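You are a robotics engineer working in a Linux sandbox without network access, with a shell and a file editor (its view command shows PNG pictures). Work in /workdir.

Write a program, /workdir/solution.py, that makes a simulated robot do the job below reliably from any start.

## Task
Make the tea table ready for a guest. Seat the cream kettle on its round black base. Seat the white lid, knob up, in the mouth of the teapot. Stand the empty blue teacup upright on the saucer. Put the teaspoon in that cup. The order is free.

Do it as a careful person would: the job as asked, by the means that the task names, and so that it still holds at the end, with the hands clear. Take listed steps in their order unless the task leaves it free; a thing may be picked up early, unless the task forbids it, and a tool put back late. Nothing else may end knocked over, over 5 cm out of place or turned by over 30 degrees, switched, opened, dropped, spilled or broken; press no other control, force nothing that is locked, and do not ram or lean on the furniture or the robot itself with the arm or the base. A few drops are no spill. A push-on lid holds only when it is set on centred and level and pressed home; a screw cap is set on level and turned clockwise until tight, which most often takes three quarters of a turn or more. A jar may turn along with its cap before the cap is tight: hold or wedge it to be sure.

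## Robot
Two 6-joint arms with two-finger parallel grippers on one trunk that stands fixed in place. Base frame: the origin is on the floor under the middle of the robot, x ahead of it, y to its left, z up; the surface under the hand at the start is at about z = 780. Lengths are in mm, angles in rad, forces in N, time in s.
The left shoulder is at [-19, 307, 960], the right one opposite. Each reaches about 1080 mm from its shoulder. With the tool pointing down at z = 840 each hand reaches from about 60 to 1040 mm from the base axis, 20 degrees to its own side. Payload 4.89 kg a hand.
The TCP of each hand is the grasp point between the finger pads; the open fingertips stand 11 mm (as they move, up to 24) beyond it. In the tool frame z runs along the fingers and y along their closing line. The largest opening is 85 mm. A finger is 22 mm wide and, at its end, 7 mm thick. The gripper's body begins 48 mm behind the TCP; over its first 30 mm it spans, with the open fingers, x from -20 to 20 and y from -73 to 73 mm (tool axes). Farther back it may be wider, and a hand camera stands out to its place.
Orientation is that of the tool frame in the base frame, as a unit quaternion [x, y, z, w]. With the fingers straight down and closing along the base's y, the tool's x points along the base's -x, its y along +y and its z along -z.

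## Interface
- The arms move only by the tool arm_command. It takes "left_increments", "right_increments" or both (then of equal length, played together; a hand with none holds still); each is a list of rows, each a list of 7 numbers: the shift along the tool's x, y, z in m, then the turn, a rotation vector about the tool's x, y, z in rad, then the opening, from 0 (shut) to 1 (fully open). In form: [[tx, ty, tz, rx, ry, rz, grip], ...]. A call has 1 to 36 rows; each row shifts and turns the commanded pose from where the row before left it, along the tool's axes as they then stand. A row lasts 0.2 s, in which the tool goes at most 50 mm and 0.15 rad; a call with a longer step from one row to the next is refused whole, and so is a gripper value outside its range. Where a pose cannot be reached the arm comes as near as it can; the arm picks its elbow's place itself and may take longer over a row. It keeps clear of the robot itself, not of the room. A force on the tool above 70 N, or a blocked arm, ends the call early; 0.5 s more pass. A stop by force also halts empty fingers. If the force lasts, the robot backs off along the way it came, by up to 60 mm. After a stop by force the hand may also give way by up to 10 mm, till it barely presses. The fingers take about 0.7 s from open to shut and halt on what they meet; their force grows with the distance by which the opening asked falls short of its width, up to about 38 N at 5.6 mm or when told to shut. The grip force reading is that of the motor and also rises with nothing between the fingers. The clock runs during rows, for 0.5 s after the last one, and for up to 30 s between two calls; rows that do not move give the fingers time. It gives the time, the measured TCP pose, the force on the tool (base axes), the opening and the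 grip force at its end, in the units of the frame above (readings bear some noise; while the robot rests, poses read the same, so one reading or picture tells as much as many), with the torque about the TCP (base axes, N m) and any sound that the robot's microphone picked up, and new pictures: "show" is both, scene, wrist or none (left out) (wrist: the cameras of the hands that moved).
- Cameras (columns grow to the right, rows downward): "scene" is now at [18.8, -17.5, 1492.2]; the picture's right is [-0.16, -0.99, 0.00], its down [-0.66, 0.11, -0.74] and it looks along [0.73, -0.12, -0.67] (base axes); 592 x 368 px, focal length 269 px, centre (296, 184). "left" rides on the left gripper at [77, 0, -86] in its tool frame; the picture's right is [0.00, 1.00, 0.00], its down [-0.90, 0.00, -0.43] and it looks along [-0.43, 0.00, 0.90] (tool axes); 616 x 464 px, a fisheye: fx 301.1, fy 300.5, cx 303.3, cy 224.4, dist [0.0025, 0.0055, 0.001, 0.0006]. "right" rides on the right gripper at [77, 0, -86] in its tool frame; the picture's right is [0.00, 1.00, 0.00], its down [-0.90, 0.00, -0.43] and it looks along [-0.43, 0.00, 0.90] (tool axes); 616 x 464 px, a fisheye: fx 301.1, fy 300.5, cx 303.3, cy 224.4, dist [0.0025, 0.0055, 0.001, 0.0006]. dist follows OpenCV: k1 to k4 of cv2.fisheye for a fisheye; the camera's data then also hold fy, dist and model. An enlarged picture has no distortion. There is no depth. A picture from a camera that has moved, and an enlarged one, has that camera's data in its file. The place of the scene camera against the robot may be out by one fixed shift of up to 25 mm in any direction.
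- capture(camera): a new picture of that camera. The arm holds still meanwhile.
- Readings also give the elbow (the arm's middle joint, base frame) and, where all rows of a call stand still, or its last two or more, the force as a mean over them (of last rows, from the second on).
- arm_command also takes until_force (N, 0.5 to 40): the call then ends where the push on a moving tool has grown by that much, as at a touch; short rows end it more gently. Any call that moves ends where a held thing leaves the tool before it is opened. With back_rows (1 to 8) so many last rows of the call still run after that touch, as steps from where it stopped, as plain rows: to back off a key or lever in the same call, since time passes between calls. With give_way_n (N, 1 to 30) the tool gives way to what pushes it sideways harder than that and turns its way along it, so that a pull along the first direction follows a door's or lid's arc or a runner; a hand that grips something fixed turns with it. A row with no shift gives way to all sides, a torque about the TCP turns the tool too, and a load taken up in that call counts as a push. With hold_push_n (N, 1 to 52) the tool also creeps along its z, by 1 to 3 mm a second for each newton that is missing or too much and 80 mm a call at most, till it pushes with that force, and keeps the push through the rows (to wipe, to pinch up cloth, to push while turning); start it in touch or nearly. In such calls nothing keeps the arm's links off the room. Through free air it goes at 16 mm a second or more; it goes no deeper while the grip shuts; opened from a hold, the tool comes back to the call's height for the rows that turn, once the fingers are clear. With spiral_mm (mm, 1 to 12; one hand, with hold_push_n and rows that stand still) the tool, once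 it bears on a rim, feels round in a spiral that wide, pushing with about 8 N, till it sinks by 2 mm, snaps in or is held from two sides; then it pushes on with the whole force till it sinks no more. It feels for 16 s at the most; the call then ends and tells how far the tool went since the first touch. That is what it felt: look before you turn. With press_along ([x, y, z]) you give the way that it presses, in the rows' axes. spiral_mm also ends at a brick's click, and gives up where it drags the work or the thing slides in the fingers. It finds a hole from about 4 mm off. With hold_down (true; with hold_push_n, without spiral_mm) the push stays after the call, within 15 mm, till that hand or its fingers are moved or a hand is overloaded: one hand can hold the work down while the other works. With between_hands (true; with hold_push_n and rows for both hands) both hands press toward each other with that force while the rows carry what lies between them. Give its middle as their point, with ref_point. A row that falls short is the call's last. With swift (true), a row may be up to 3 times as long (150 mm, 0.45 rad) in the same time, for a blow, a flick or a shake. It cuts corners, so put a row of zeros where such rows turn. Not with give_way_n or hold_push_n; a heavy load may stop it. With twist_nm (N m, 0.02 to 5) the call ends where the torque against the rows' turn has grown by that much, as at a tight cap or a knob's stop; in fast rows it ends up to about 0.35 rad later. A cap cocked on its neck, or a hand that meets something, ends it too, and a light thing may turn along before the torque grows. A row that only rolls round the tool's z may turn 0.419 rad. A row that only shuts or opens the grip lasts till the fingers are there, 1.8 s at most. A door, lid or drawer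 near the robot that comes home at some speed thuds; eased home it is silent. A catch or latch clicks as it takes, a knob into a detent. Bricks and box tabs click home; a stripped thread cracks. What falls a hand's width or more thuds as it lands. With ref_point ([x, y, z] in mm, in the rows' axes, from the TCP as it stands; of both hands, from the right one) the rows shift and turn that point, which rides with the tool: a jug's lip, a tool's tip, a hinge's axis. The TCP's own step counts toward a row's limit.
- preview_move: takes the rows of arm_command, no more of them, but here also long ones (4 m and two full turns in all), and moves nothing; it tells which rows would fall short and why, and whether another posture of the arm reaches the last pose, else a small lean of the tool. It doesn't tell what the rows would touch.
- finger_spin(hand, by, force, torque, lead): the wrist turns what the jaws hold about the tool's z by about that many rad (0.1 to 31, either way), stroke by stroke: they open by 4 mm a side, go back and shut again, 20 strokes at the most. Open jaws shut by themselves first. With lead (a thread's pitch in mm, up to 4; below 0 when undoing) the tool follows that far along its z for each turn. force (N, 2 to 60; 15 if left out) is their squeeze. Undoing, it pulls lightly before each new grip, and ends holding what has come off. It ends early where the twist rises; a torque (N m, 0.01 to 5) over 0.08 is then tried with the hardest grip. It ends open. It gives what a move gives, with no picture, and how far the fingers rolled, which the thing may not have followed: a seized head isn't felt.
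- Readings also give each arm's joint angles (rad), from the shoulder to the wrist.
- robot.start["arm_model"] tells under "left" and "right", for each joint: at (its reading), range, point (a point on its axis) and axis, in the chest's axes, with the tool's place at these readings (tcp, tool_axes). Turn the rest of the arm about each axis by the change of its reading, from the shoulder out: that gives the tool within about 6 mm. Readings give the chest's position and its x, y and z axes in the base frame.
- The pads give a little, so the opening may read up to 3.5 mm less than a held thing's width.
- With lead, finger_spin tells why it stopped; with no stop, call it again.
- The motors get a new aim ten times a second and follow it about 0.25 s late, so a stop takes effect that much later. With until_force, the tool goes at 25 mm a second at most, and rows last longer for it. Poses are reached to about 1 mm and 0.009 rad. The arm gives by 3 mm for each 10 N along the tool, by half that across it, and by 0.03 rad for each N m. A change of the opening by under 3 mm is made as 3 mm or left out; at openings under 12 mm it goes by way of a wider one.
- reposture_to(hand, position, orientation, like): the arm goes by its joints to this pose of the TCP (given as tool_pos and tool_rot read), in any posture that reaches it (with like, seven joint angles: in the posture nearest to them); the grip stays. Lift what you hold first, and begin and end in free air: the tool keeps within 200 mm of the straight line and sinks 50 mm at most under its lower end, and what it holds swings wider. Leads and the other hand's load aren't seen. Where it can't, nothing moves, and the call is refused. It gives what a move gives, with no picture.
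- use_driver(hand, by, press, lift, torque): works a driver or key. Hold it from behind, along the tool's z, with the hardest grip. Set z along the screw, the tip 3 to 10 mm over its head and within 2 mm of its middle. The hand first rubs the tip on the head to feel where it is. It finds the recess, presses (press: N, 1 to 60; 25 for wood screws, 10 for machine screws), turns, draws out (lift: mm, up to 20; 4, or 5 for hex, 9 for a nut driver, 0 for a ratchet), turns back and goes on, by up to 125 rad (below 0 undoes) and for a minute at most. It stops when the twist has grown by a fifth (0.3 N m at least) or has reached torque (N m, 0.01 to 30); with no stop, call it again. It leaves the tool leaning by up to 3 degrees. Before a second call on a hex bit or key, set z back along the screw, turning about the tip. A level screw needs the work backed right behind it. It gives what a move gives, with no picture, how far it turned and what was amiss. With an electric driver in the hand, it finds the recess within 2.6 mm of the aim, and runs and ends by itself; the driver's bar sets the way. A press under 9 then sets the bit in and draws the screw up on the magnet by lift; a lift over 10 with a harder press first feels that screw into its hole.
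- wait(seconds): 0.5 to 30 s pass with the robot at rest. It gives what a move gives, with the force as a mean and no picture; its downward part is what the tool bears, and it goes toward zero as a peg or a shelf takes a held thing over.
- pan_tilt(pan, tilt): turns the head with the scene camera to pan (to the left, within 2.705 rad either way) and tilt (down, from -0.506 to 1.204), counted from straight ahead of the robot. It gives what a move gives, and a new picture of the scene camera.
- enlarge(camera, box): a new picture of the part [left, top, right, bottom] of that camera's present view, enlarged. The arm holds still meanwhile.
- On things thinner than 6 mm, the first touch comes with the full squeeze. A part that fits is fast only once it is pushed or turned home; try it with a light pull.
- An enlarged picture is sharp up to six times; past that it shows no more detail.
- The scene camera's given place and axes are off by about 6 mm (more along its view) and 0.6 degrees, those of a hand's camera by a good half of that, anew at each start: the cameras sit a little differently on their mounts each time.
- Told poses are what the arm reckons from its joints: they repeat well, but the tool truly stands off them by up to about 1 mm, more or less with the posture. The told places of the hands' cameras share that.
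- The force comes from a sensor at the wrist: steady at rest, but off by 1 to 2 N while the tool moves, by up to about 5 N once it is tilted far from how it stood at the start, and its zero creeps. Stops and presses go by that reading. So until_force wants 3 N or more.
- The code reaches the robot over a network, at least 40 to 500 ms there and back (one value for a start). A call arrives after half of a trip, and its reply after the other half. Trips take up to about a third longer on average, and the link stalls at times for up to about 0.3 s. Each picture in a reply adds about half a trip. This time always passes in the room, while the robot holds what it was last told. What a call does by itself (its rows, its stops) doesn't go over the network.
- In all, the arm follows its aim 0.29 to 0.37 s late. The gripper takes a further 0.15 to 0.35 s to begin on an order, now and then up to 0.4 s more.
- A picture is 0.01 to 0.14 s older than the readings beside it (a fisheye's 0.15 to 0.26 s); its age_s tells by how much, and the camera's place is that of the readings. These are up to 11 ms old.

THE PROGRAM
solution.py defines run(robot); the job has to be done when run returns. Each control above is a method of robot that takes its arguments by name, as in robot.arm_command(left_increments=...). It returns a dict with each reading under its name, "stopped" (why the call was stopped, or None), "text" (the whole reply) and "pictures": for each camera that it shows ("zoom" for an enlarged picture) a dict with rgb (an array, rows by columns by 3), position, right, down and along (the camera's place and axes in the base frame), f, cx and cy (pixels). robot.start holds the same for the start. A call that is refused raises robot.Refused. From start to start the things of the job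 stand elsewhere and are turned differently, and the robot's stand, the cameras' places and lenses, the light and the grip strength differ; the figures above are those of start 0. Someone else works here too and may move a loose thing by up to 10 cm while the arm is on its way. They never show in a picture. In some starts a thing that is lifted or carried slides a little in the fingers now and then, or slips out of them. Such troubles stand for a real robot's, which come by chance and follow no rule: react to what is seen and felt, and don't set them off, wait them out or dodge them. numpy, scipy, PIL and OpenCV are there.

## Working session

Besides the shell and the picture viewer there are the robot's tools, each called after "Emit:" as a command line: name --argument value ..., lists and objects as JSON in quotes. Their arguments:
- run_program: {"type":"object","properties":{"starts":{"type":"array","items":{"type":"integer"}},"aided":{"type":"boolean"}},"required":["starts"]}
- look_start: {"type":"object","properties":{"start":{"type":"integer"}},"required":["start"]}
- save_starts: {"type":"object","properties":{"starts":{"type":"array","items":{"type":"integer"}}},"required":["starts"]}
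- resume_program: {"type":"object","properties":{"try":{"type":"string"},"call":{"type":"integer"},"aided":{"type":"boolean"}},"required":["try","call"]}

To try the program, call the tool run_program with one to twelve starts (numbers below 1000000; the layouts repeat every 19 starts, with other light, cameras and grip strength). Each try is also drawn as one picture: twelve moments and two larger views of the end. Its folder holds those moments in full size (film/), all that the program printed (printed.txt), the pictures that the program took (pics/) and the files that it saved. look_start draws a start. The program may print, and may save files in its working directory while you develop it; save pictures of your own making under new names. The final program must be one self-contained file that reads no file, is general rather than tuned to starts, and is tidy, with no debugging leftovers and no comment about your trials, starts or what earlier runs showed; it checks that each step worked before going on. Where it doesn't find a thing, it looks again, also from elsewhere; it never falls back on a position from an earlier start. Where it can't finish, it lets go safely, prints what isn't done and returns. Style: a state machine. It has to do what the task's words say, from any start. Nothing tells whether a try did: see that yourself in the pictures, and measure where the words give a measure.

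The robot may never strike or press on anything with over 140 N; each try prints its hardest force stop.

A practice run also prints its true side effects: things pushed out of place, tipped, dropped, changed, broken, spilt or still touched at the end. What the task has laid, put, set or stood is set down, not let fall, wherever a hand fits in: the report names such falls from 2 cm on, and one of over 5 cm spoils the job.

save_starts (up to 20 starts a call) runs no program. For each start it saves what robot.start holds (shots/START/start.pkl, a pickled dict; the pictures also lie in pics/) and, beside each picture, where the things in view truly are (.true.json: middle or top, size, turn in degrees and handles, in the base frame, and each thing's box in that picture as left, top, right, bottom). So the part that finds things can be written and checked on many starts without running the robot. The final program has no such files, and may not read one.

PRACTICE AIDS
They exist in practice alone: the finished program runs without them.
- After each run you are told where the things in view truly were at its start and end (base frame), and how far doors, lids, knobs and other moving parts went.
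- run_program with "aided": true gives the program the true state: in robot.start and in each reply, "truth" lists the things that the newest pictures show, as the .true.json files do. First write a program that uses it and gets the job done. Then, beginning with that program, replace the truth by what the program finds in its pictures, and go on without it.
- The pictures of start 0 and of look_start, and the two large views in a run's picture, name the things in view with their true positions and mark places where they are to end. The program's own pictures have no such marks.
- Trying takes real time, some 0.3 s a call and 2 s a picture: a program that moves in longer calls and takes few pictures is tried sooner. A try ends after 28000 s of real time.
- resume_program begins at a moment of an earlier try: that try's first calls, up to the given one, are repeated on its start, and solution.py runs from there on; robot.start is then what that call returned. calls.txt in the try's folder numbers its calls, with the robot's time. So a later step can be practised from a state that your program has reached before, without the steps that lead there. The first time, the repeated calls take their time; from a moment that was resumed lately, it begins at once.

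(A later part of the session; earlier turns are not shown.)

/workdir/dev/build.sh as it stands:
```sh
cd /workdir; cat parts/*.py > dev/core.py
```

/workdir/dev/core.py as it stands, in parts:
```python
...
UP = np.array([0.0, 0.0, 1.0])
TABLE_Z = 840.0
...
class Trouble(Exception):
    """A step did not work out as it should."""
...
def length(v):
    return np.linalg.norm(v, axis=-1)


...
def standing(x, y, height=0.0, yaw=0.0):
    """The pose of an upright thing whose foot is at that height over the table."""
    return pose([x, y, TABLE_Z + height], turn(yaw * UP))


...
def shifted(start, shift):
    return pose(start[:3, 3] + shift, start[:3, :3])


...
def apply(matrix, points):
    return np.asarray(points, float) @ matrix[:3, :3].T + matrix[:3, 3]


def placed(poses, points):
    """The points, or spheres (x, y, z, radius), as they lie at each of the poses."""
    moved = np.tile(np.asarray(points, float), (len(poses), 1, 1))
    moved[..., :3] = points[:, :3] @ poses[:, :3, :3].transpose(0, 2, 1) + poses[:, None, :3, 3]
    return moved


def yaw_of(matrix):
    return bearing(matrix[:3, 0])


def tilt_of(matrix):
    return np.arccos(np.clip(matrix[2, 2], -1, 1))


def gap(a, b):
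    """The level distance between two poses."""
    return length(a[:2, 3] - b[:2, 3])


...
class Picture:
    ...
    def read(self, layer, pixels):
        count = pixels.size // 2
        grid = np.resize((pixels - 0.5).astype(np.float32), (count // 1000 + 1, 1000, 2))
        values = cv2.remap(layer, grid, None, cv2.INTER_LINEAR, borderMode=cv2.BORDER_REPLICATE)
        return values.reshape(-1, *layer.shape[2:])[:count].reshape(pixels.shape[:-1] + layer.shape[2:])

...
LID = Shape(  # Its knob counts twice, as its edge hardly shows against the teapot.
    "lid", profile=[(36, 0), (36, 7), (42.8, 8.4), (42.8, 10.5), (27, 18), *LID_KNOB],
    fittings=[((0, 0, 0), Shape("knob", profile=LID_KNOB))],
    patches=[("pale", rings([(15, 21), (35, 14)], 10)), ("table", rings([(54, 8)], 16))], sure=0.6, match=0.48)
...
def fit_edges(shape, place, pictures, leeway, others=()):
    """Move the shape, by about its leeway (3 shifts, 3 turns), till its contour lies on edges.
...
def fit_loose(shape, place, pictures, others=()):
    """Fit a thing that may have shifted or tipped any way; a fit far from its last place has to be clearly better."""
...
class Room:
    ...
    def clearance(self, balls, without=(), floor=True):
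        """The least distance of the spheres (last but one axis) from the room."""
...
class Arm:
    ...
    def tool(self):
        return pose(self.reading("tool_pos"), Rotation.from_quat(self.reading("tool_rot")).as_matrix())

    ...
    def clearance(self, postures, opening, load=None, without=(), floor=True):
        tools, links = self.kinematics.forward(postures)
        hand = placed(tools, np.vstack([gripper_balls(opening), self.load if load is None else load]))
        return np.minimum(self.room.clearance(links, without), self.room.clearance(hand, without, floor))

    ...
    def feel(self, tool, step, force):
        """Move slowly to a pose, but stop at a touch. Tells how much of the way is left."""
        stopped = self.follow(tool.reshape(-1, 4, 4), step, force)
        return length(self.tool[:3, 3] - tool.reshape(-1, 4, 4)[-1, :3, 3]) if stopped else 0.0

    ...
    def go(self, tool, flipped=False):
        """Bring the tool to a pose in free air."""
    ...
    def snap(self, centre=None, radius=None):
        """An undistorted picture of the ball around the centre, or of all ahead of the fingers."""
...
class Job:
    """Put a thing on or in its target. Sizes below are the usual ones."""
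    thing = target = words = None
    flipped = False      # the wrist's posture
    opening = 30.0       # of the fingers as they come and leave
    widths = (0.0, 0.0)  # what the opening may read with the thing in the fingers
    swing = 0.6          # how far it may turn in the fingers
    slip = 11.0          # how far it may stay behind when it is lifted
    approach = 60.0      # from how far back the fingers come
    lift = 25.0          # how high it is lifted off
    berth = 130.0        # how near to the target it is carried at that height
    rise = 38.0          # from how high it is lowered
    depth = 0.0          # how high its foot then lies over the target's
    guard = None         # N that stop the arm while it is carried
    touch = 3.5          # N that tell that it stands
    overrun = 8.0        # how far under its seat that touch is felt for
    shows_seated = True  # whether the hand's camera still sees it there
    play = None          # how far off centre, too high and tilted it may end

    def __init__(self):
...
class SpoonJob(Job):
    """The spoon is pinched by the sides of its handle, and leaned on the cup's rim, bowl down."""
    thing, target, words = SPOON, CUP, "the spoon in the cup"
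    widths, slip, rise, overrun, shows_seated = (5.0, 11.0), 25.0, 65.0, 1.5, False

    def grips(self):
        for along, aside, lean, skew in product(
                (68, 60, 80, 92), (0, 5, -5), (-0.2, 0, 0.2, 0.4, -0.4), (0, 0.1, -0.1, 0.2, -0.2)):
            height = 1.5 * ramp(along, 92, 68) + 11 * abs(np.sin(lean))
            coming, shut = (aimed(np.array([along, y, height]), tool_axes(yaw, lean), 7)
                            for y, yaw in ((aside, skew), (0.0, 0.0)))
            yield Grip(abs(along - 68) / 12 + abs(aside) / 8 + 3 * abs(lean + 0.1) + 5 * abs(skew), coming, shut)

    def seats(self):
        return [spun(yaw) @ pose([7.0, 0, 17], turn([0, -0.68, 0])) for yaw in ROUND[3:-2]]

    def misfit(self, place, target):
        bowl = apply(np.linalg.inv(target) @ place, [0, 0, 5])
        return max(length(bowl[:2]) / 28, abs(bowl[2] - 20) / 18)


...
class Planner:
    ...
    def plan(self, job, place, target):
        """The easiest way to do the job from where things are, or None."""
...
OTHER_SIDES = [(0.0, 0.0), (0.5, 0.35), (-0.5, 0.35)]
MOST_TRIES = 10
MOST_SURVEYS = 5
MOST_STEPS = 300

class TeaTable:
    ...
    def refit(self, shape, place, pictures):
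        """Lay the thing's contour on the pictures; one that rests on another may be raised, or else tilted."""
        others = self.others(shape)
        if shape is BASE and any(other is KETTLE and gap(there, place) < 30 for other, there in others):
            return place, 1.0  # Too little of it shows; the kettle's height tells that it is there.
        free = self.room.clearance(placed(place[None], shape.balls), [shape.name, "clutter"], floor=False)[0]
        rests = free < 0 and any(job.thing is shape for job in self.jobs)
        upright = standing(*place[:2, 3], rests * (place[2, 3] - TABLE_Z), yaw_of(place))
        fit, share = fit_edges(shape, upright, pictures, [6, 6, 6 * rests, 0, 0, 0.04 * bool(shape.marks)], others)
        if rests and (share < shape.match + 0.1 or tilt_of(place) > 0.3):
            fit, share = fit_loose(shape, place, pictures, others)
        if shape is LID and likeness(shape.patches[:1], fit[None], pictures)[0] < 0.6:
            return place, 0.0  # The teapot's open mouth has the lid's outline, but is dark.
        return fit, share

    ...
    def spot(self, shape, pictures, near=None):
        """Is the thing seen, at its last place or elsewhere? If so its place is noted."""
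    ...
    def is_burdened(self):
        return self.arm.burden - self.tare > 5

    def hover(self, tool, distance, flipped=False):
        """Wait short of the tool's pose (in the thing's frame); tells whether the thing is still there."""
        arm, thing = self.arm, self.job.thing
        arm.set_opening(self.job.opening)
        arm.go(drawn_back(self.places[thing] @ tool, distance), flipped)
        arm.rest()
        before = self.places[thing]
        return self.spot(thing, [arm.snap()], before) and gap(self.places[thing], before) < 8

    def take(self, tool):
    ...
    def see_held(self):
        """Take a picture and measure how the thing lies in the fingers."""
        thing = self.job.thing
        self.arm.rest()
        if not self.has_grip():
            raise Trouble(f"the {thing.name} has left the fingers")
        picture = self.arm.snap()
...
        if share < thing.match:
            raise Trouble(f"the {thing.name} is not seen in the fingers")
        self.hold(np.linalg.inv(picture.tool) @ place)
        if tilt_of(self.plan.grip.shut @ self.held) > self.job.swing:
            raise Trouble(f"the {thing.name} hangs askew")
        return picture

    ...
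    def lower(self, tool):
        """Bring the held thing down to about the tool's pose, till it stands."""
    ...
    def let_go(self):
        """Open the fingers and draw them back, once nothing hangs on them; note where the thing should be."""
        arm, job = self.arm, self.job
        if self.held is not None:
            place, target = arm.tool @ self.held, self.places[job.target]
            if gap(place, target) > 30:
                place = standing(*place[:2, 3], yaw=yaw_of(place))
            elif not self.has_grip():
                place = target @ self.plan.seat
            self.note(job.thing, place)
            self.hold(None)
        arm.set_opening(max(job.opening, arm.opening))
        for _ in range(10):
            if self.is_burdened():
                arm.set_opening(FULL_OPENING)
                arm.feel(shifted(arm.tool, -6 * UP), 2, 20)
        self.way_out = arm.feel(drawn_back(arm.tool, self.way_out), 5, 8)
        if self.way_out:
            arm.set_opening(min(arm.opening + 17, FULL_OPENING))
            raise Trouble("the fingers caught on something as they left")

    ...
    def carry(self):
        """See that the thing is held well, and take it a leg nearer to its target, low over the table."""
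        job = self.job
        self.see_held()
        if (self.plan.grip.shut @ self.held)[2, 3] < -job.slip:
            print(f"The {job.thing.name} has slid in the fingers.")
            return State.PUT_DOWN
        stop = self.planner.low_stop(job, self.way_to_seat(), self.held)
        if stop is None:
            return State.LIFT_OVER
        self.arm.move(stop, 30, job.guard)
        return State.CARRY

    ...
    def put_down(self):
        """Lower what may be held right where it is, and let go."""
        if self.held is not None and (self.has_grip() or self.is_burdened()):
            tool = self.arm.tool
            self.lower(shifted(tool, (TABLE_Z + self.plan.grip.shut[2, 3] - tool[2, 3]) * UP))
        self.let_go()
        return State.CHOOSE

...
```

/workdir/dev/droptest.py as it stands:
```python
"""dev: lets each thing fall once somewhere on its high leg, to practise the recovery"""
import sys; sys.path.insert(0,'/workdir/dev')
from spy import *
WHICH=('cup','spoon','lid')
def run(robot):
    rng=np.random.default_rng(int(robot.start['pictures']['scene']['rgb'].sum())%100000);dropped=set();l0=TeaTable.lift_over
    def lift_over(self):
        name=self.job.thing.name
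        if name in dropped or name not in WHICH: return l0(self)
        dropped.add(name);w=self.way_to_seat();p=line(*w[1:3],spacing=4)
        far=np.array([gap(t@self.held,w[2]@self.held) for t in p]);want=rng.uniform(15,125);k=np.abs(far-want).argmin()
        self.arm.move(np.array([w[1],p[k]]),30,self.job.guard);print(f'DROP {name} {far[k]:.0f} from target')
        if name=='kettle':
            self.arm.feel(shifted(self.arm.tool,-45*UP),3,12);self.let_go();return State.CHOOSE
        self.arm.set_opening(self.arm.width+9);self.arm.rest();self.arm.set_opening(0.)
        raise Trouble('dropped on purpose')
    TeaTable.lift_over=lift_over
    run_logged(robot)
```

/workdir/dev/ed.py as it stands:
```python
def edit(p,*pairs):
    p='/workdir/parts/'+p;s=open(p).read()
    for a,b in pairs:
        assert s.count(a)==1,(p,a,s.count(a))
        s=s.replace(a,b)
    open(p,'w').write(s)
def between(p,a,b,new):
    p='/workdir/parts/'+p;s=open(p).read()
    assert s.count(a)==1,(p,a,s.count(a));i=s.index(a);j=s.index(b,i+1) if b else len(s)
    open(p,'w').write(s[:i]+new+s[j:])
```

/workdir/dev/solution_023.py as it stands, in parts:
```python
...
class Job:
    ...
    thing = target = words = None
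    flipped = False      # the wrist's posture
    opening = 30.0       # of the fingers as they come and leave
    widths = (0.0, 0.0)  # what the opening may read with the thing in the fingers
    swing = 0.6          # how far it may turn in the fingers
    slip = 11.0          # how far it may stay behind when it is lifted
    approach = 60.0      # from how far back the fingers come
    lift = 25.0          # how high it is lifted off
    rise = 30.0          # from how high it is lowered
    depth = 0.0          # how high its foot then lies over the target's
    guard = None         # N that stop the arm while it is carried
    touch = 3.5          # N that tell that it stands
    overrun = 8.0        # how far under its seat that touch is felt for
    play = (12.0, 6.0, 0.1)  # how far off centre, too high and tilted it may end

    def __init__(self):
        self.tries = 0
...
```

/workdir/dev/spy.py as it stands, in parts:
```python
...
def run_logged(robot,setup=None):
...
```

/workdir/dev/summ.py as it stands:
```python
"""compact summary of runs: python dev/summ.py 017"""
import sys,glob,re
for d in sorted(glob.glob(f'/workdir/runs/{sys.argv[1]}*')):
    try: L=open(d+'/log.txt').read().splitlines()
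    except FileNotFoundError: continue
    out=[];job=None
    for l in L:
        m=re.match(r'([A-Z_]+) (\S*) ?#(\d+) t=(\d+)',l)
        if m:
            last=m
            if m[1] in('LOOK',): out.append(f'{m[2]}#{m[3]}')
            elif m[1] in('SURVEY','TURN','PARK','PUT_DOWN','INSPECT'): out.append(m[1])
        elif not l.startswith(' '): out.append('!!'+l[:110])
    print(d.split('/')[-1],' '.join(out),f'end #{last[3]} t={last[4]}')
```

```bash
cd /workdir && PYTHONPATH=dev python - <<'E'
from ed import *
edit('60_jobs.py',('rise = 38.0 ','rise = 30.0 '),('(5.0, 11.0), 25.0, 65.0, 1.5, False','(5.0, 11.0), 40.0, 65.0, 1.5, False'),
('# how far it may stay behind when it is lifted','# how far it may slide down in them'))
between('70_machine.py','        free = self.room.clearance(placed(place[None], shape.balls)','        if shape is LID','''        level = standing(*place[:2, 3], yaw=yaw_of(place))
        free = self.room.clearance(placed(level[None], shape.balls), [shape.name, "clutter"], floor=False)[0]
        rests = free < 0 and any(job.thing is shape for job in self.jobs)
        upright = shifted(level, rests * (place[2, 3] - TABLE_Z) * UP)
        fit, share = fit_edges(shape, upright, pictures, [6, 6, 6 * rests, 0, 0, 0.04 * bool(shape.marks)], others)
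        leans = tilt_of(place) > 0.3
        if rests and (leans or share < shape.match + 0.2):
            loose = fit_loose(shape, place, pictures, others)
            if leans or loose[1] > share + 0.06:
                fit, share = loose
''')
edit('70_machine.py',
('''        return self.spot(thing, [arm.snap()], before) and gap(self.places[thing], before) < 8
''','''        return self.spot(thing, [arm.snap()], before) and length(apply(self.places[thing] - before, thing.middle)) < 9
'''),
('''        if tilt_of(self.plan.grip.shut @ self.held) > self.job.swing:
            raise Trouble(f"the {thing.name} hangs askew")
''','''        change = self.plan.grip.shut @ self.held
        if tilt_of(change) > self.job.swing or change[2, 3] < -self.job.slip:
            raise Trouble(f"the {thing.name} has slid in the fingers")
'''),
('''        if (self.plan.grip.shut @ self.held)[2, 3] < -job.slip:
            print(f"The {job.thing.name} has slid in the fingers.")
            return State.PUT_DOWN
''',''),
('''place = standing(*place[:2, 3], yaw=yaw_of(place))
            elif''','''place = standing(*place[:2, 3], np.clip(place[2, 3] - TABLE_Z, 0, 18), yaw_of(place))
            elif'''),
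('''            tool = self.arm.tool
            self.lower(shifted(tool, (TABLE_Z + self.plan.grip.shut[2, 3] - tool[2, 3]) * UP))
''','''            self.lower(shifted(arm.tool, (TABLE_Z + self.plan.grip.shut[2, 3] - arm.tool[2, 3]) * UP))
            if self.is_burdened():
                arm.feel(shifted(arm.tool, -45 * UP), 1.5, arm.burden - self.tare + 4)
'''),
('''        """Lower what may be held right where it is, and let go."""
''','''        """Lower what may be held right where it is, till the hand bears none of it, and let go."""
        arm = self.arm
'''),
('MOST_TRIES = 10','MOST_TRIES = 15'),('MOST_STEPS = 300','MOST_STEPS = 450'))
E
sh dev/build.sh; awk 'length>120' dev/core.py; sed -i "s/^WHICH=.*/WHICH=('kettle',)/; s/want=rng.uniform(15,125)/want=rng.uniform(40,165)/" dev/droptest.py
python - <<'E'
s=open('/workdir/dev/droptest.py').read()
s=s.replace("self.arm.feel(shifted(self.arm.tool,-45*UP),3,12);self.let_go();return State.CHOOSE","return State.PUT_DOWN").replace("run_logged(robot)","run_logged(robot,lambda m:setattr(m,'jobs',[j for j in m.jobs if j.thing.name in WHICH or j.thing is LID]))")
s=s.replace("if name in dropped or name not in WHICH: return l0(self)","if not wants or name not in WHICH: return l0(self)").replace("want=rng.uniform(40,165)","want=wants.pop()").replace("dropped=set();","dropped=set();wants=[rng.uniform(15,75),rng.uniform(80,160)];")
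open('/workdir/dev/kdroptest.py','w').write(s)
E
sed -i 's/>1500/>3000/' dev/spy.py; cp dev/kdroptest.py solution.py
```

```text
(no output)
```

Emit:
run_program --starts '[212,200,216]' --aided true

```text
start 212: the program ran to its end; ended at 407 s after 196 calls; force stops 0; side effects: none; picture: runs/027_start212/film.png
truly, at the start (base frame, mm): kettle middle [889.0, -516.0, 938.0], turned -156.0 degrees; kettle base middle [1137.0, -368.0, 851.0], turned 53.0 degrees; teapot lid middle [809.0, -267.0, 860.0], turned -120.0 degrees; teapot middle [956.0, -157.0, 899.0], turned 154.0 degrees; floral teacup middle [675.0, -347.0, 868.0], turned 25.0 degrees; floral saucer middle [530.0, -233.0, 849.0], turned 78.0 degrees; teaspoon middle [706.0, -86.0, 847.0], turned -33.0 degrees; floral teacup middle [582.0, 58.0, 868.0], turned 45.0 degrees; Q key middle [419.0, -654.0, 841.0], slid to -0.0 (shut 0.0, open 6.0); A key middle [397.0, -644.0, 833.0], slid to -0.0 (shut 0.0, open 6.0); Z key middle [375.0, -633.0, 825.0], slid to -0.0 (shut 0.0, open 6.0); W key middle [404.0, -669.0, 841.0], slid to -0.0 (shut 0.0, open 6.0); S key middle [382.0, -658.0, 833.0], slid to -0.0 (shut 0.0, open 6.0); X key middle [360.0, -648.0, 825.0], slid to -0.0 (shut 0.0, open 6.0); E key middle [389.0, -684.0, 841.0], slid to -0.0 (shut 0.0, open 6.0); D key middle [368.0, -673.0, 833.0], slid to -0.0 (shut 0.0, open 6.0)
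truly, at the end (base frame, mm): kettle middle [994.0, -394.0, 948.0], turned 152.0 degrees; kettle base middle [1137.0, -368.0, 851.0], turned 53.0 degrees; teapot lid middle [953.0, -155.0, 969.0], turned -110.0 degrees; teapot middle [956.0, -157.0, 899.0], turned 154.0 degrees; floral teacup middle [675.0, -347.0, 868.0], turned 25.0 degrees; floral saucer middle [530.0, -233.0, 849.0], turned 78.0 degrees; teaspoon middle [706.0, -86.0, 847.0], turned -33.0 degrees; floral teacup middle [916.0, -637.0, 1448.0], turned -136.0 degrees; kettle lid middle [986.0, -412.0, 1050.0], turned to -0.0 degrees (shut 0.0, open 82.0); floral teacup middle [582.0, 58.0, 868.0], turned 45.0 degrees; tea tin middle [805.0, -745.0, 1471.0], turned -134.0 degrees; milk jug middle [688.0, 136.0, 890.0], turned 45.0 degrees
truly, parts that move: Q key slides from 0 (shut) to 6 (open) mm: -0 at the start, -0 to -0 on the way, -0 at the end; A key slides from 0 (shut) to 6 (open) mm: -0 at the start, -0 to -0 on the way, -0 at the end; Z key slides from 0 (shut) to 6 (open) mm: -0 at the start, -0 to -0 on the way, -0 at the end; W key slides from 0 (shut) to 6 (open) mm: -0 at the start, -0 to -0 on the way, -0 at the end; S key slides from 0 (shut) to 6 (open) mm: -0 at the start, -0 to -0 on the way, -0 at the end; X key slides from 0 (shut) to 6 (open) mm: -0 at the start, -0 to -0 on the way, -0 at the end; E key slides from 0 (shut) to 6 (open) mm: -0 at the start, -0 to -0 on the way, -0 at the end; D key slides from 0 (shut) to 6 (open) mm: -0 at the start, -0 to -0 on the way, -0 at the end

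start 200: the program ran to its end; ended at 509 s after 211 calls; force stops 0; side effects: none; picture: runs/027_start200/film.png
truly, at the start (base frame, mm): kettle middle [905.0, -603.0, 938.0], turned 131.0 degrees; kettle base middle [1061.0, -279.0, 851.0], turned -147.0 degrees; teapot lid middle [778.0, -421.0, 860.0], turned 110.0 degrees; teapot middle [885.0, -85.0, 899.0], turned -171.0 degrees; floral teacup middle [648.0, -360.0, 868.0], turned -43.0 degrees; floral saucer middle [529.0, -204.0, 849.0], turned 111.0 degrees; teaspoon middle [704.0, -181.0, 847.0], turned -35.0 degrees; floral teacup middle [511.0, -12.0, 868.0], turned 45.0 degrees; milk jug middle [617.0, 65.0, 890.0], turned 45.0 degrees; Q key middle [419.0, -654.0, 841.0], slid to -0.0 (shut 0.0, open 6.0); A key middle [397.0, -643.0, 833.0], slid to -0.0 (shut 0.0, open 6.0); Z key middle [375.0, -633.0, 825.0], slid to -0.0 (shut 0.0, open 6.0); W key middle [404.0, -669.0, 841.0], slid to -0.0 (shut 0.0, open 6.0); S key middle [383.0, -658.0, 833.0], slid to -0.0 (shut 0.0, open 6.0); X key middle [361.0, -648.0, 825.0], slid to -0.0 (shut 0.0, open 6.0); E key middle [390.0, -684.0, 841.0], slid to -0.0 (shut 0.0, open 6.0)
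truly, at the end (base frame, mm): kettle middle [1030.0, -270.0, 954.0], turned 165.0 degrees; kettle base middle [1061.0, -279.0, 851.0], turned -147.0 degrees; teapot lid middle [882.0, -85.0, 969.0], turned 115.0 degrees; teapot middle [885.0, -85.0, 899.0], turned -171.0 degrees; floral teacup middle [648.0, -360.0, 868.0], turned -43.0 degrees; floral saucer middle [529.0, -204.0, 849.0], turned 111.0 degrees; teaspoon middle [704.0, -181.0, 847.0], turned -35.0 degrees; floral teacup middle [916.0, -637.0, 1448.0], turned -136.0 degrees; milk jug middle [617.0, 65.0, 890.0], turned 45.0 degrees; tea tin middle [805.0, -745.0, 1471.0], turned -134.0 degrees; floral teacup middle [511.0, -12.0, 868.0], turned 45.0 degrees
truly, parts that move: Q key slides from 0 (shut) to 6 (open) mm: -0 at the start, -0 to -0 on the way, -0 at the end; A key slides from 0 (shut) to 6 (open) mm: -0 at the start, -0 to -0 on the way, -0 at the end; Z key slides from 0 (shut) to 6 (open) mm: -0 at the start, -0 to -0 on the way, -0 at the end; W key slides from 0 (shut) to 6 (open) mm: -0 at the start, -0 to -0 on the way, -0 at the end; S key slides from 0 (shut) to 6 (open) mm: -0 at the start, -0 to -0 on the way, -0 at the end; X key slides from 0 (shut) to 6 (open) mm: -0 at the start, -0 to -0 on the way, -0 at the end; E key slides from 0 (shut) to 6 (open) mm: -0 at the start, -0 to -0 on the way, -0 at the end; kettle lid turns from 0 (shut) to 82 (open) degrees: -0 at the start, -0 to -0 on the way, -0 at the end

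start 216: the program ran to its end; ended at 410 s after 182 calls; force stops 0; side effects: none; picture: runs/027_start216/film.png
truly, at the start (base frame, mm): kettle middle [1046.0, 268.0, 938.0], turned -167.0 degrees; kettle base middle [1062.0, 598.0, 851.0], turned -105.0 degrees; teapot lid middle [832.0, 318.0, 860.0], turned -104.0 degrees; teapot middle [854.0, 601.0, 899.0], turned -95.0 degrees; floral teacup middle [691.0, 237.0, 868.0], turned 115.0 degrees; floral saucer middle [447.0, 269.0, 849.0], turned 63.0 degrees; teaspoon middle [618.0, 443.0, 847.0], turned -180.0 degrees; floral teacup middle [308.0, 462.0, 868.0], turned 90.0 degrees; milk jug middle [328.0, 591.0, 890.0], turned 90.0 degrees; Z key middle [713.0, -132.0, 825.0], slid to -0.0 (shut 0.0, open 6.0); A key middle [736.0, -124.0, 833.0], slid to -0.0 (shut 0.0, open 6.0); X key middle [713.0, -153.0, 825.0], slid to -0.0 (shut 0.0, open 6.0); S key middle [736.0, -145.0, 833.0], slid to -0.0 (shut 0.0, open 6.0); Q key middle [759.0, -116.0, 841.0], slid to -0.0 (shut 0.0, open 6.0); C key middle [713.0, -174.0, 825.0], slid to -0.0 (shut 0.0, open 6.0); W key middle [759.0, -137.0, 841.0], slid to -0.0 (shut 0.0, open 6.0)
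truly, at the end (base frame, mm): kettle middle [1026.0, 467.0, 951.0], turned -172.0 degrees; kettle base middle [1062.0, 598.0, 852.0], turned -105.0 degrees; teapot lid middle [853.0, 598.0, 969.0], turned -63.0 degrees; teapot middle [854.0, 601.0, 899.0], turned -95.0 degrees; floral teacup middle [691.0, 237.0, 868.0], turned 115.0 degrees; floral saucer middle [447.0, 269.0, 849.0], turned 63.0 degrees; teaspoon middle [618.0, 443.0, 847.0], turned -180.0 degrees
truly, parts that move: Z key slides from 0 (shut) to 6 (open) mm: -0 at the start, -0 to -0 on the way, -0 at the end; A key slides from 0 (shut) to 6 (open) mm: -0 at the start, -0 to -0 on the way, -0 at the end; X key slides from 0 (shut) to 6 (open) mm: -0 at the start, -0 to -0 on the way, -0 at the end; S key slides from 0 (shut) to 6 (open) mm: -0 at the start, -0 to -0 on the way, -0 at the end; Q key slides from 0 (shut) to 6 (open) mm: -0 at the start, -0 to -0 on the way, -0 at the end; C key slides from 0 (shut) to 6 (open) mm: -0 at the start, -0 to -0 on the way, -0 at the end; W key slides from 0 (shut) to 6 (open) mm: -0 at the start, -0 to -0 on the way, -0 at the end; kettle lid turns from 0 (shut) to 82 (open) degrees: -0 at the start, -0 to -0 on the way, -0 at the end
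```

```bash
cd /workdir && python dev/summ.py 027 | cut -c1-900
```

```text
027_start200 SURVEY lid#22 kettle#53 !!DROP kettle 155 from target PUT_DOWN kettle#80 TURN kettle#104 !!DROP kettle 42 from target PUT_DOWN kettle#128 !!carry: the kettle has slid in the fingers PUT_DOWN kettle#160 INSPECT end #210 t=505
027_start212 SURVEY lid#22 kettle#54 TURN kettle#70 !!DROP kettle 91 from target PUT_DOWN kettle#97 !!look: the kettle is not near its last place SURVEY SURVEY SURVEY SURVEY INSPECT !!Not done: the kettle on its base. end #195 t=404
027_start216 SURVEY lid#22 kettle#56 !!DROP kettle 101 from target PUT_DOWN kettle#83 !!look: the kettle is not near its last place SURVEY SURVEY SURVEY SURVEY INSPECT !!Not done: the kettle on its base. end #181 t=404
```

```bash
cd /workdir; sh dev/build.sh; wc -l parts/*.py dev/core.py; cat parts/70_machine.py
```

```text
   150 parts/10_head.py
   155 parts/20_picture.py
    60 parts/30_calib.py
   146 parts/40_shapes.py
   161 parts/45_find.py
   329 parts/50_arm.py
   292 parts/60_jobs.py
   420 parts/70_machine.py
  1713 dev/core.py
  3426 total
# ---------------------------------------------------------------- the state machine

State = Enum("State", "PREPARE SURVEY CHOOSE LOOK TURN APPROACH GRASP CARRY LIFT_OVER ALIGN SET_DOWN RELEASE "
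                      "CHECK RECOVER PARK PUT_DOWN INSPECT FINISH DONE")

# Views of the table: x and y of the point looked at (table frame), distance, lean, roll.
SURVEY_VIEWS = [(-260, 0, 460, 0, 0), (-100, 0, 370, 0, 1.5), (-60, 0, 400, 0, -1.5), (-60, 0, 440, 0.7, 0),
                (40, 120, 480, 0, 0), (260, 130, 480, 0, 0), (260, -120, 480, 0, 0)]
# Where one view is not enough: how far the next ones go aside and lean.
OTHER_SIDES = [(0.0, 0.0), (0.5, 0.35), (-0.5, 0.35)]
MOST_TRIES = 15
MOST_SURVEYS = 5
MOST_STEPS = 450


class TeaTable:
    def __init__(self, robot):
        self.robot = robot
        self.jobs = [CupJob(), SpoonJob(), LidJob(), KettleJob()]
        self.done = set()
        self.places = {}      # the pose of each thing that is known and not held
        self.lost = set()     # the things that were not found again
        self.surveys = 0
        self.room = self.arm = self.planner = None
        self.job = self.plan = None
        self.way_out = 0.0    # how far the fingers have to draw back to be clear
        self.tare = 0.0       # the downward force read with the hand empty
        self.held = None      # the pose of the held thing in the tool's frame
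        self.origin = None    # where it was taken from

    def run(self):
        state = State.PREPARE
        for step in range(MOST_STEPS, 0, -1):
            state = State.FINISH if step == 1 else state
            try:
                state = getattr(self, state.name.lower())()
            except (Trouble, self.robot.Refused) as trouble:
                print(f"{state.name.lower()}: {trouble}")
                state = {State.PREPARE: State.FINISH, State.FINISH: State.DONE}.get(state, State.RECOVER)
            if state is State.DONE:
                break
        for job in self.jobs:
            if job not in self.done:
                print(f"Not done: {job.words}.")

    # ------------------------------------------------------------ knowing where things are

    def note(self, shape, place):
        self.places[shape] = place
        self.lost.discard(shape)
        self.room.things[shape.name] = shape.cylinders(place)

    def others(self, shape):
        """The things that may hide this one."""
        found = [(other, place) for other, place in self.places.items() if other is not shape]
        return found + ([] if self.held is None else [(self.job.thing, self.arm.tool @ self.held)])

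    def refit(self, shape, place, pictures):
        """Lay the thing's contour on the pictures; one that rests on another may be raised, or else tilted."""
        others = self.others(shape)
        if shape is BASE and any(other is KETTLE and gap(there, place) < 30 for other, there in others):
            return place, 1.0  # Too little of it shows; the kettle's height tells that it is there.
        level = standing(*place[:2, 3], yaw=yaw_of(place))
        free = self.room.clearance(placed(level[None], shape.balls), [shape.name, "clutter"], floor=False)[0]
        rests = free < 0 and any(job.thing is shape for job in self.jobs)
        upright = shifted(level, rests * (place[2, 3] - TABLE_Z) * UP)
        fit, share = fit_edges(shape, upright, pictures, [6, 6, 6 * rests, 0, 0, 0.04 * bool(shape.marks)], others)
        leans = tilt_of(place) > 0.3
        if rests and (leans or share < shape.match + 0.2):
            loose = fit_loose(shape, place, pictures, others)
            if leans or loose[1] > share + 0.06:
                fit, share = loose
        if shape is LID and likeness(shape.patches[:1], fit[None], pictures)[0] < 0.6:
            return place, 0.0  # The teapot's open mouth has the lid's outline, but is dark.
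        return fit, share

    def confirm(self, shape, pictures):
        """Is the thing still where it was last seen? If so its place is refined."""
        place, share = self.refit(shape, self.places[shape], pictures)
        if share >= shape.match:
            self.note(shape, place)
        return share >= shape.match

    def spot(self, shape, pictures, near=None):
        """Is the thing seen, at its last place or elsewhere? If so its place is noted."""
        beside = [name for job in self.jobs if shape.name in job.touching for name in job.touching]
        place, sure = find(shape, pictures, self.room, near, beside=beside if shape in self.places else ())
        guesses = ([self.places[shape]] if shape in self.places else []) + [place] * int(sure >= shape.sure)
        place, share = max((self.refit(shape, guess, pictures) for guess in guesses),
                           key=lambda fit: fit[1], default=(None, 0.0))
        if share >= shape.match:
            self.note(shape, place)
        return share >= shape.match

    def view(self, shape, aside, lean):
        centre = apply(self.places[shape], shape.middle)
        return self.arm.look_at(centre, shape.size + 100, 220 + 1.5 * shape.size, lean + 0.002 * shape.size, aside,
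                                without=self.job.touching)

    def locate(self, shape):
        """Look at the thing from close by, if need be from other sides, and see to its neighbours too."""
        for aside, lean in OTHER_SIDES:
            picture = self.view(shape, aside, lean)
            if self.spot(shape, [picture], self.places[shape]):
                break
        else:
            self.lost.add(shape)
            raise Trouble(f"the {shape.name} is not near its last place")
        for other, place in self.others(shape):
            in_view = visible_contour(other, place, picture, self.others(other))[2] > 0.6
            if in_view and other not in (self.job.thing, self.job.target) and not self.confirm(other, [picture]):
                self.spot(other, [picture], place)

    def require_target_seated(self):
        """A target that was itself put in place has to be there still."""
        for job in [job for job in self.done if job.thing is self.job.target]:
            if job.misfit(self.places[job.thing], self.places[job.target]) > 2:
                self.done.remove(job)
                raise Trouble(f"the {job.thing.name} has left the {job.target.name}")

    def require_seated(self, tolerance):
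        """Look whether the job's thing sits as it should, from further sides before saying no."""
        job, pictures = self.job, []
        for aside, lean in OTHER_SIDES:
            pictures.append(self.view(job.thing, aside, lean))
            seen = [self.confirm(shape, pictures) for shape in (job.thing, job.target)]
            if all(seen) and job.misfit(self.places[job.thing], self.places[job.target]) <= tolerance:
                self.done.add(job)
                return
        raise Trouble(f"the {job.thing.name} does not sit as it should")

    # ------------------------------------------------------------ the hand and what it holds

    def hold(self, held):
        self.held = held
        self.arm.load = np.zeros((0, 4)) if held is None else placed(held[None], self.job.thing.balls)[0]

    def has_grip(self):
        return self.job.widths[0] < self.arm.width < self.job.widths[1]

    def is_burdened(self):
        return self.arm.burden - self.tare > 5

    def hover(self, tool, distance, flipped=False):
        """Wait short of the tool's pose (in the thing's frame); tells whether the thing is still there."""
        arm, thing = self.arm, self.job.thing
        arm.set_opening(self.job.opening)
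        arm.go(drawn_back(self.places[thing] @ tool, distance), flipped)
        arm.rest()
        before = self.places[thing]
        return self.spot(thing, [arm.snap()], before) and length(apply(self.places[thing] - before, thing.middle)) < 9

    def take(self, tool):
        """Feel the way to the tool's pose and shut the fingers there."""
        arm = self.arm
        self.way_out, self.tare = length(tool[:3, 3] - arm.tool[:3, 3]), arm.burden
        left = arm.feel(tool, 4, 6)
        if left > 4:
            raise Trouble("the fingers met something on their way")
        if not left:
            arm.settle(tool)
        arm.set_opening(0.0)
        if not self.has_grip():
            raise Trouble(f"the fingers missed the {self.job.thing.name}")

    def see_held(self):
        """Take a picture and measure how the thing lies in the fingers."""
        thing = self.job.thing
        self.arm.rest()
        if not self.has_grip():
            raise Trouble(f"the {thing.name} has left the fingers")
        picture = self.arm.snap()
        place, share = fit_loose(thing, picture.tool @ self.held, [picture], self.places.items())
        if share < thing.match:
            raise Trouble(f"the {thing.name} is not seen in the fingers")
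        self.hold(np.linalg.inv(picture.tool) @ place)
        change = self.plan.grip.shut @ self.held
        if tilt_of(change) > self.job.swing or change[2, 3] < -self.job.slip:
            raise Trouble(f"the {thing.name} has slid in the fingers")
        return picture

    def way_to_seat(self):
        """The way that brings the held thing over its seat; another seat is taken if need be."""
        found = self.planner.way_to_seat(self.job, self.held, self.places[self.job.target], self.plan.seat)
        if found is None:
            raise Trouble(f"no clear way to the {self.job.target.name}")
        self.plan.seat, way = found
        return way

    def seated_tool(self):
        return self.places[self.job.target] @ self.plan.seat @ np.linalg.inv(self.held)

    def lower(self, tool):
        """Bring the held thing down to about the tool's pose, till it stands."""
        arm, job, above = self.arm, self.job, shifted(tool, 10 * UP)
        if arm.tool[2, 3] > above[2, 3]:
            if arm.feel(above, 3, job.touch + 2):
                return
            arm.settle(above)
        arm.feel(shifted(tool, -job.overrun * UP), 1.2, job.touch)

    def let_go(self):
        """Open the fingers and draw them back, once nothing hangs on them; note where the thing should be."""
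        arm, job = self.arm, self.job
        if self.held is not None:
            place, target = arm.tool @ self.held, self.places[job.target]
            if gap(place, target) > 30:
                place = standing(*place[:2, 3], np.clip(place[2, 3] - TABLE_Z, 0, 18), yaw_of(place))
            elif not self.has_grip():
                place = target @ self.plan.seat
            self.note(job.thing, place)
            self.hold(None)
        arm.set_opening(max(job.opening, arm.opening))
        for _ in range(10):
            if self.is_burdened():
                arm.set_opening(FULL_OPENING)
                arm.feel(shifted(arm.tool, -6 * UP), 2, 20)
        self.way_out = arm.feel(drawn_back(arm.tool, self.way_out), 5, 8)
        if self.way_out:
            arm.set_opening(min(arm.opening + 17, FULL_OPENING))
            raise Trouble("the fingers caught on something as they left")

    # ------------------------------------------------------------ states

    def prepare(self):
        """Find the table, choose the nearer arm, and take the other out of the way."""
        start = self.robot.start
        pictures = [Picture(start["pictures"]["scene"])] + [
            Picture(start["pictures"][side], Arm(self.robot, side, None).tool) for side in ("left", "right")]
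        table = find_table(pictures)
        for pan in (0.0, -0.8, 0.8):
            if table is None:
                pictures.append(Picture(self.robot.pan_tilt(pan=pan, tilt=0.7)["pictures"]["scene"]))
                table = find_table(pictures)
        if table is None:
            raise Trouble("the table is not seen")
        self.room = Room(table)
        self.room.things["unseen"] = [(*table.pose[:2, 3], 540, TABLE_Z, TABLE_Z + 235)]
        sides = ("left", "right") if table.pose[1, 3] > 0 else ("right", "left")
        self.arm, idle = (Arm(self.robot, side, self.room) for side in sides)
        self.planner = Planner(self.arm)
        idle.go(pose(idle.kinematics.shoulder + [340, 170 * idle.kinematics.sign, 240], tool_axes(0.0)))
        return State.SURVEY

    def survey(self):
        """Look over the whole table, each time from other sides; the first time calibrates the camera."""
        arm, table = self.arm, self.room.table
        aside, more = OTHER_SIDES[self.surveys % len(OTHER_SIDES)]
        self.surveys += 1
        pictures = [arm.look_at(apply(table.pose, [x, y, 0]), 300, distance, max(lean, more), aside, roll, ["unseen"])
                    for x, y, distance, lean, roll in SURVEY_VIEWS]
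        if "unseen" in self.room.things:
            error = calibrate(pictures, table)
            if error is None:
                raise Trouble("the pictures of the table do not agree")
            arm.camera_error = error
            for picture in pictures:
                picture.correct(error)
            self.room = arm.room = Room(find_table(pictures) or table)
        for shape in SHAPES:
            self.spot(shape, pictures)
        self.room.things["clutter"] = find_clutter(pictures, self.room)
        return State.CHOOSE

    def choose(self):
        """Take the next job; one that keeps failing lets the others go first, and the spoon waits for its cup."""
        left = [job for job in self.jobs if job not in self.done and job.tries < MOST_TRIES]
        left = [job for job in left if not any(other.thing is job.target for other in left)]
        if not left:
            return State.INSPECT
        job = self.job = min(left, key=lambda job: job.tries // 3)
        if {job.thing, job.target} <= self.places.keys() - self.lost:
            return State.LOOK
        job.tries += 2
        return State.SURVEY if self.surveys < MOST_SURVEYS else State.CHOOSE

    def look(self):
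        """See where the job's two things are now, and plan the grip and the seat."""
        job = self.job
        job.tries += 1
        self.locate(job.thing)
        self.locate(job.target)
        if job.misfit(self.places[job.thing], self.places[job.target]) <= 1:
            return State.CHECK
        self.require_target_seated()
        self.plan = self.planner.plan(job, self.places[job.thing], self.places[job.target])
        if self.plan is not None:
            return State.APPROACH
        if job.thing is KETTLE:
            return State.TURN
        raise Trouble(f"no grip on the {job.thing.name} is within reach")

    def turn(self):
        """Lead the kettle round by the top of its handle, so that the hand can get at the handle's side."""
        arm, place = self.arm, self.places[KETTLE]
        tools = self.planner.plan_turn(self.job, place)
        if tools is None:
            raise Trouble("the kettle can't be turned")
        tools = np.linalg.inv(place) @ tools
        if self.hover(tools[0], 60):
            self.take(self.places[KETTLE] @ tools[0])
            arm.feel(self.places[KETTLE] @ tools, 5, 25)
            place = arm.tool @ np.linalg.inv(tools[0])
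            self.note(KETTLE, standing(*place[:2, 3], yaw=yaw_of(place)))
            self.let_go()
        return State.CHOOSE

    def approach(self):
        job = self.job
        return State.GRASP if self.hover(self.plan.grip.coming, job.approach, job.flipped) else State.CHOOSE

    def grasp(self):
        job, grip = self.job, self.plan.grip
        self.take(self.places[job.thing] @ grip.coming)
        self.origin = self.places.pop(job.thing)
        del self.room.things[job.thing.name]
        self.hold(np.linalg.inv(grip.shut))
        self.arm.move(shifted(self.arm.tool, job.lift * UP), 6)
        return State.CARRY

    def carry(self):
        """See that the thing is held well, and take it a leg nearer to its target, low over the table."""
        job = self.job
        self.see_held()
        stop = self.planner.low_stop(job, self.way_to_seat(), self.held)
        if stop is None:
            return State.LIFT_OVER
        self.arm.move(stop, 30, job.guard)
        return State.CARRY

    def lift_over(self):
        self.arm.move(self.way_to_seat()[1:], 30, self.job.guard)
        return State.ALIGN

    def align(self):
        """Over the target: measure the held thing again, and the target too if it shows from here."""
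        target, picture = self.job.target, self.see_held()
        in_view = visible_contour(target, self.places[target], picture, self.others(target))[2] > 0.15
        if in_view and not (self.confirm(target, [picture]) or self.spot(target, [picture], self.places[target])):
            raise Trouble(f"the {target.name} is no longer there")
        self.require_target_seated()
        above = shifted(self.seated_tool(), self.job.rise * UP)
        if length(above[:3, 3] - self.arm.tool[:3, 3]) > 12:
            self.job.tries += 1
            return State.LIFT_OVER if self.job.tries < MOST_TRIES else State.RECOVER
        self.arm.move(above, 5)
        return State.SET_DOWN

    def set_down(self):
        """Lower the thing till it touches; it is let go only if it has come down to its seat."""
        job = self.job
        self.lower(self.seated_tool())
        if job.shows_seated:
            self.see_held()
        if job.misfit(self.arm.tool @ self.held, self.places[job.target]) > 1.3:
            raise Trouble(f"the {job.thing.name} did not come down to its seat")
        return State.RELEASE

    def release(self):
        self.let_go()
        return State.CHECK

    def check(self):
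        self.require_seated(1.0)
        return State.CHOOSE

    def recover(self):
        """After any trouble: be rid of what is held, get the hand clear, and start the job anew."""
        if self.held is None:
            return State.PUT_DOWN if self.way_out else State.CHOOSE
        self.job.tries += 1
        try:
            self.see_held()
        except Trouble:
            return State.PUT_DOWN
        return State.PARK if self.job.tries <= MOST_TRIES else State.PUT_DOWN

    def park(self):
        """Take the held thing back to a free part of the table."""
        arm, job = self.arm, self.job
        missing = job.rise - (arm.tool[2, 3] - self.seated_tool()[2, 3])
        if missing > 2 and gap(arm.tool, self.seated_tool()) < 30:
            arm.move(shifted(arm.tool, missing * UP), 6)
        way = self.planner.way_back(job, self.held, self.origin)
        if way is None:
            return State.PUT_DOWN
        arm.move(way[1:], 30, job.guard)
        self.lower(shifted(way[-1], -job.lift * UP))
        self.let_go()
        return State.CHOOSE

    def put_down(self):
        """Lower what may be held right where it is, till the hand bears none of it, and let go."""
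        arm = self.arm
        if self.held is not None and (self.has_grip() or self.is_burdened()):
            self.lower(shifted(arm.tool, (TABLE_Z + self.plan.grip.shut[2, 3] - arm.tool[2, 3]) * UP))
            if self.is_burdened():
                arm.feel(shifted(arm.tool, -45 * UP), 1.5, arm.burden - self.tare + 4)
        self.let_go()
        return State.CHOOSE

    def inspect(self):
        """Look at all that was done once more; what no longer holds is taken up again."""
        for self.job in [job for job in self.jobs if job in self.done]:
            self.done.remove(self.job)
            self.job.tries += 1
            self.require_seated(1.4)
        return State.FINISH

    def finish(self):
        """Leave the hand empty and well above the table."""
        if self.way_out:
            self.put_down()
        if self.arm is not None:
            self.arm.go(self.arm.rest_pose(self.arm.flipped), self.arm.flipped)
        return State.DONE


def run(robot):
    TeaTable(robot).run()
```

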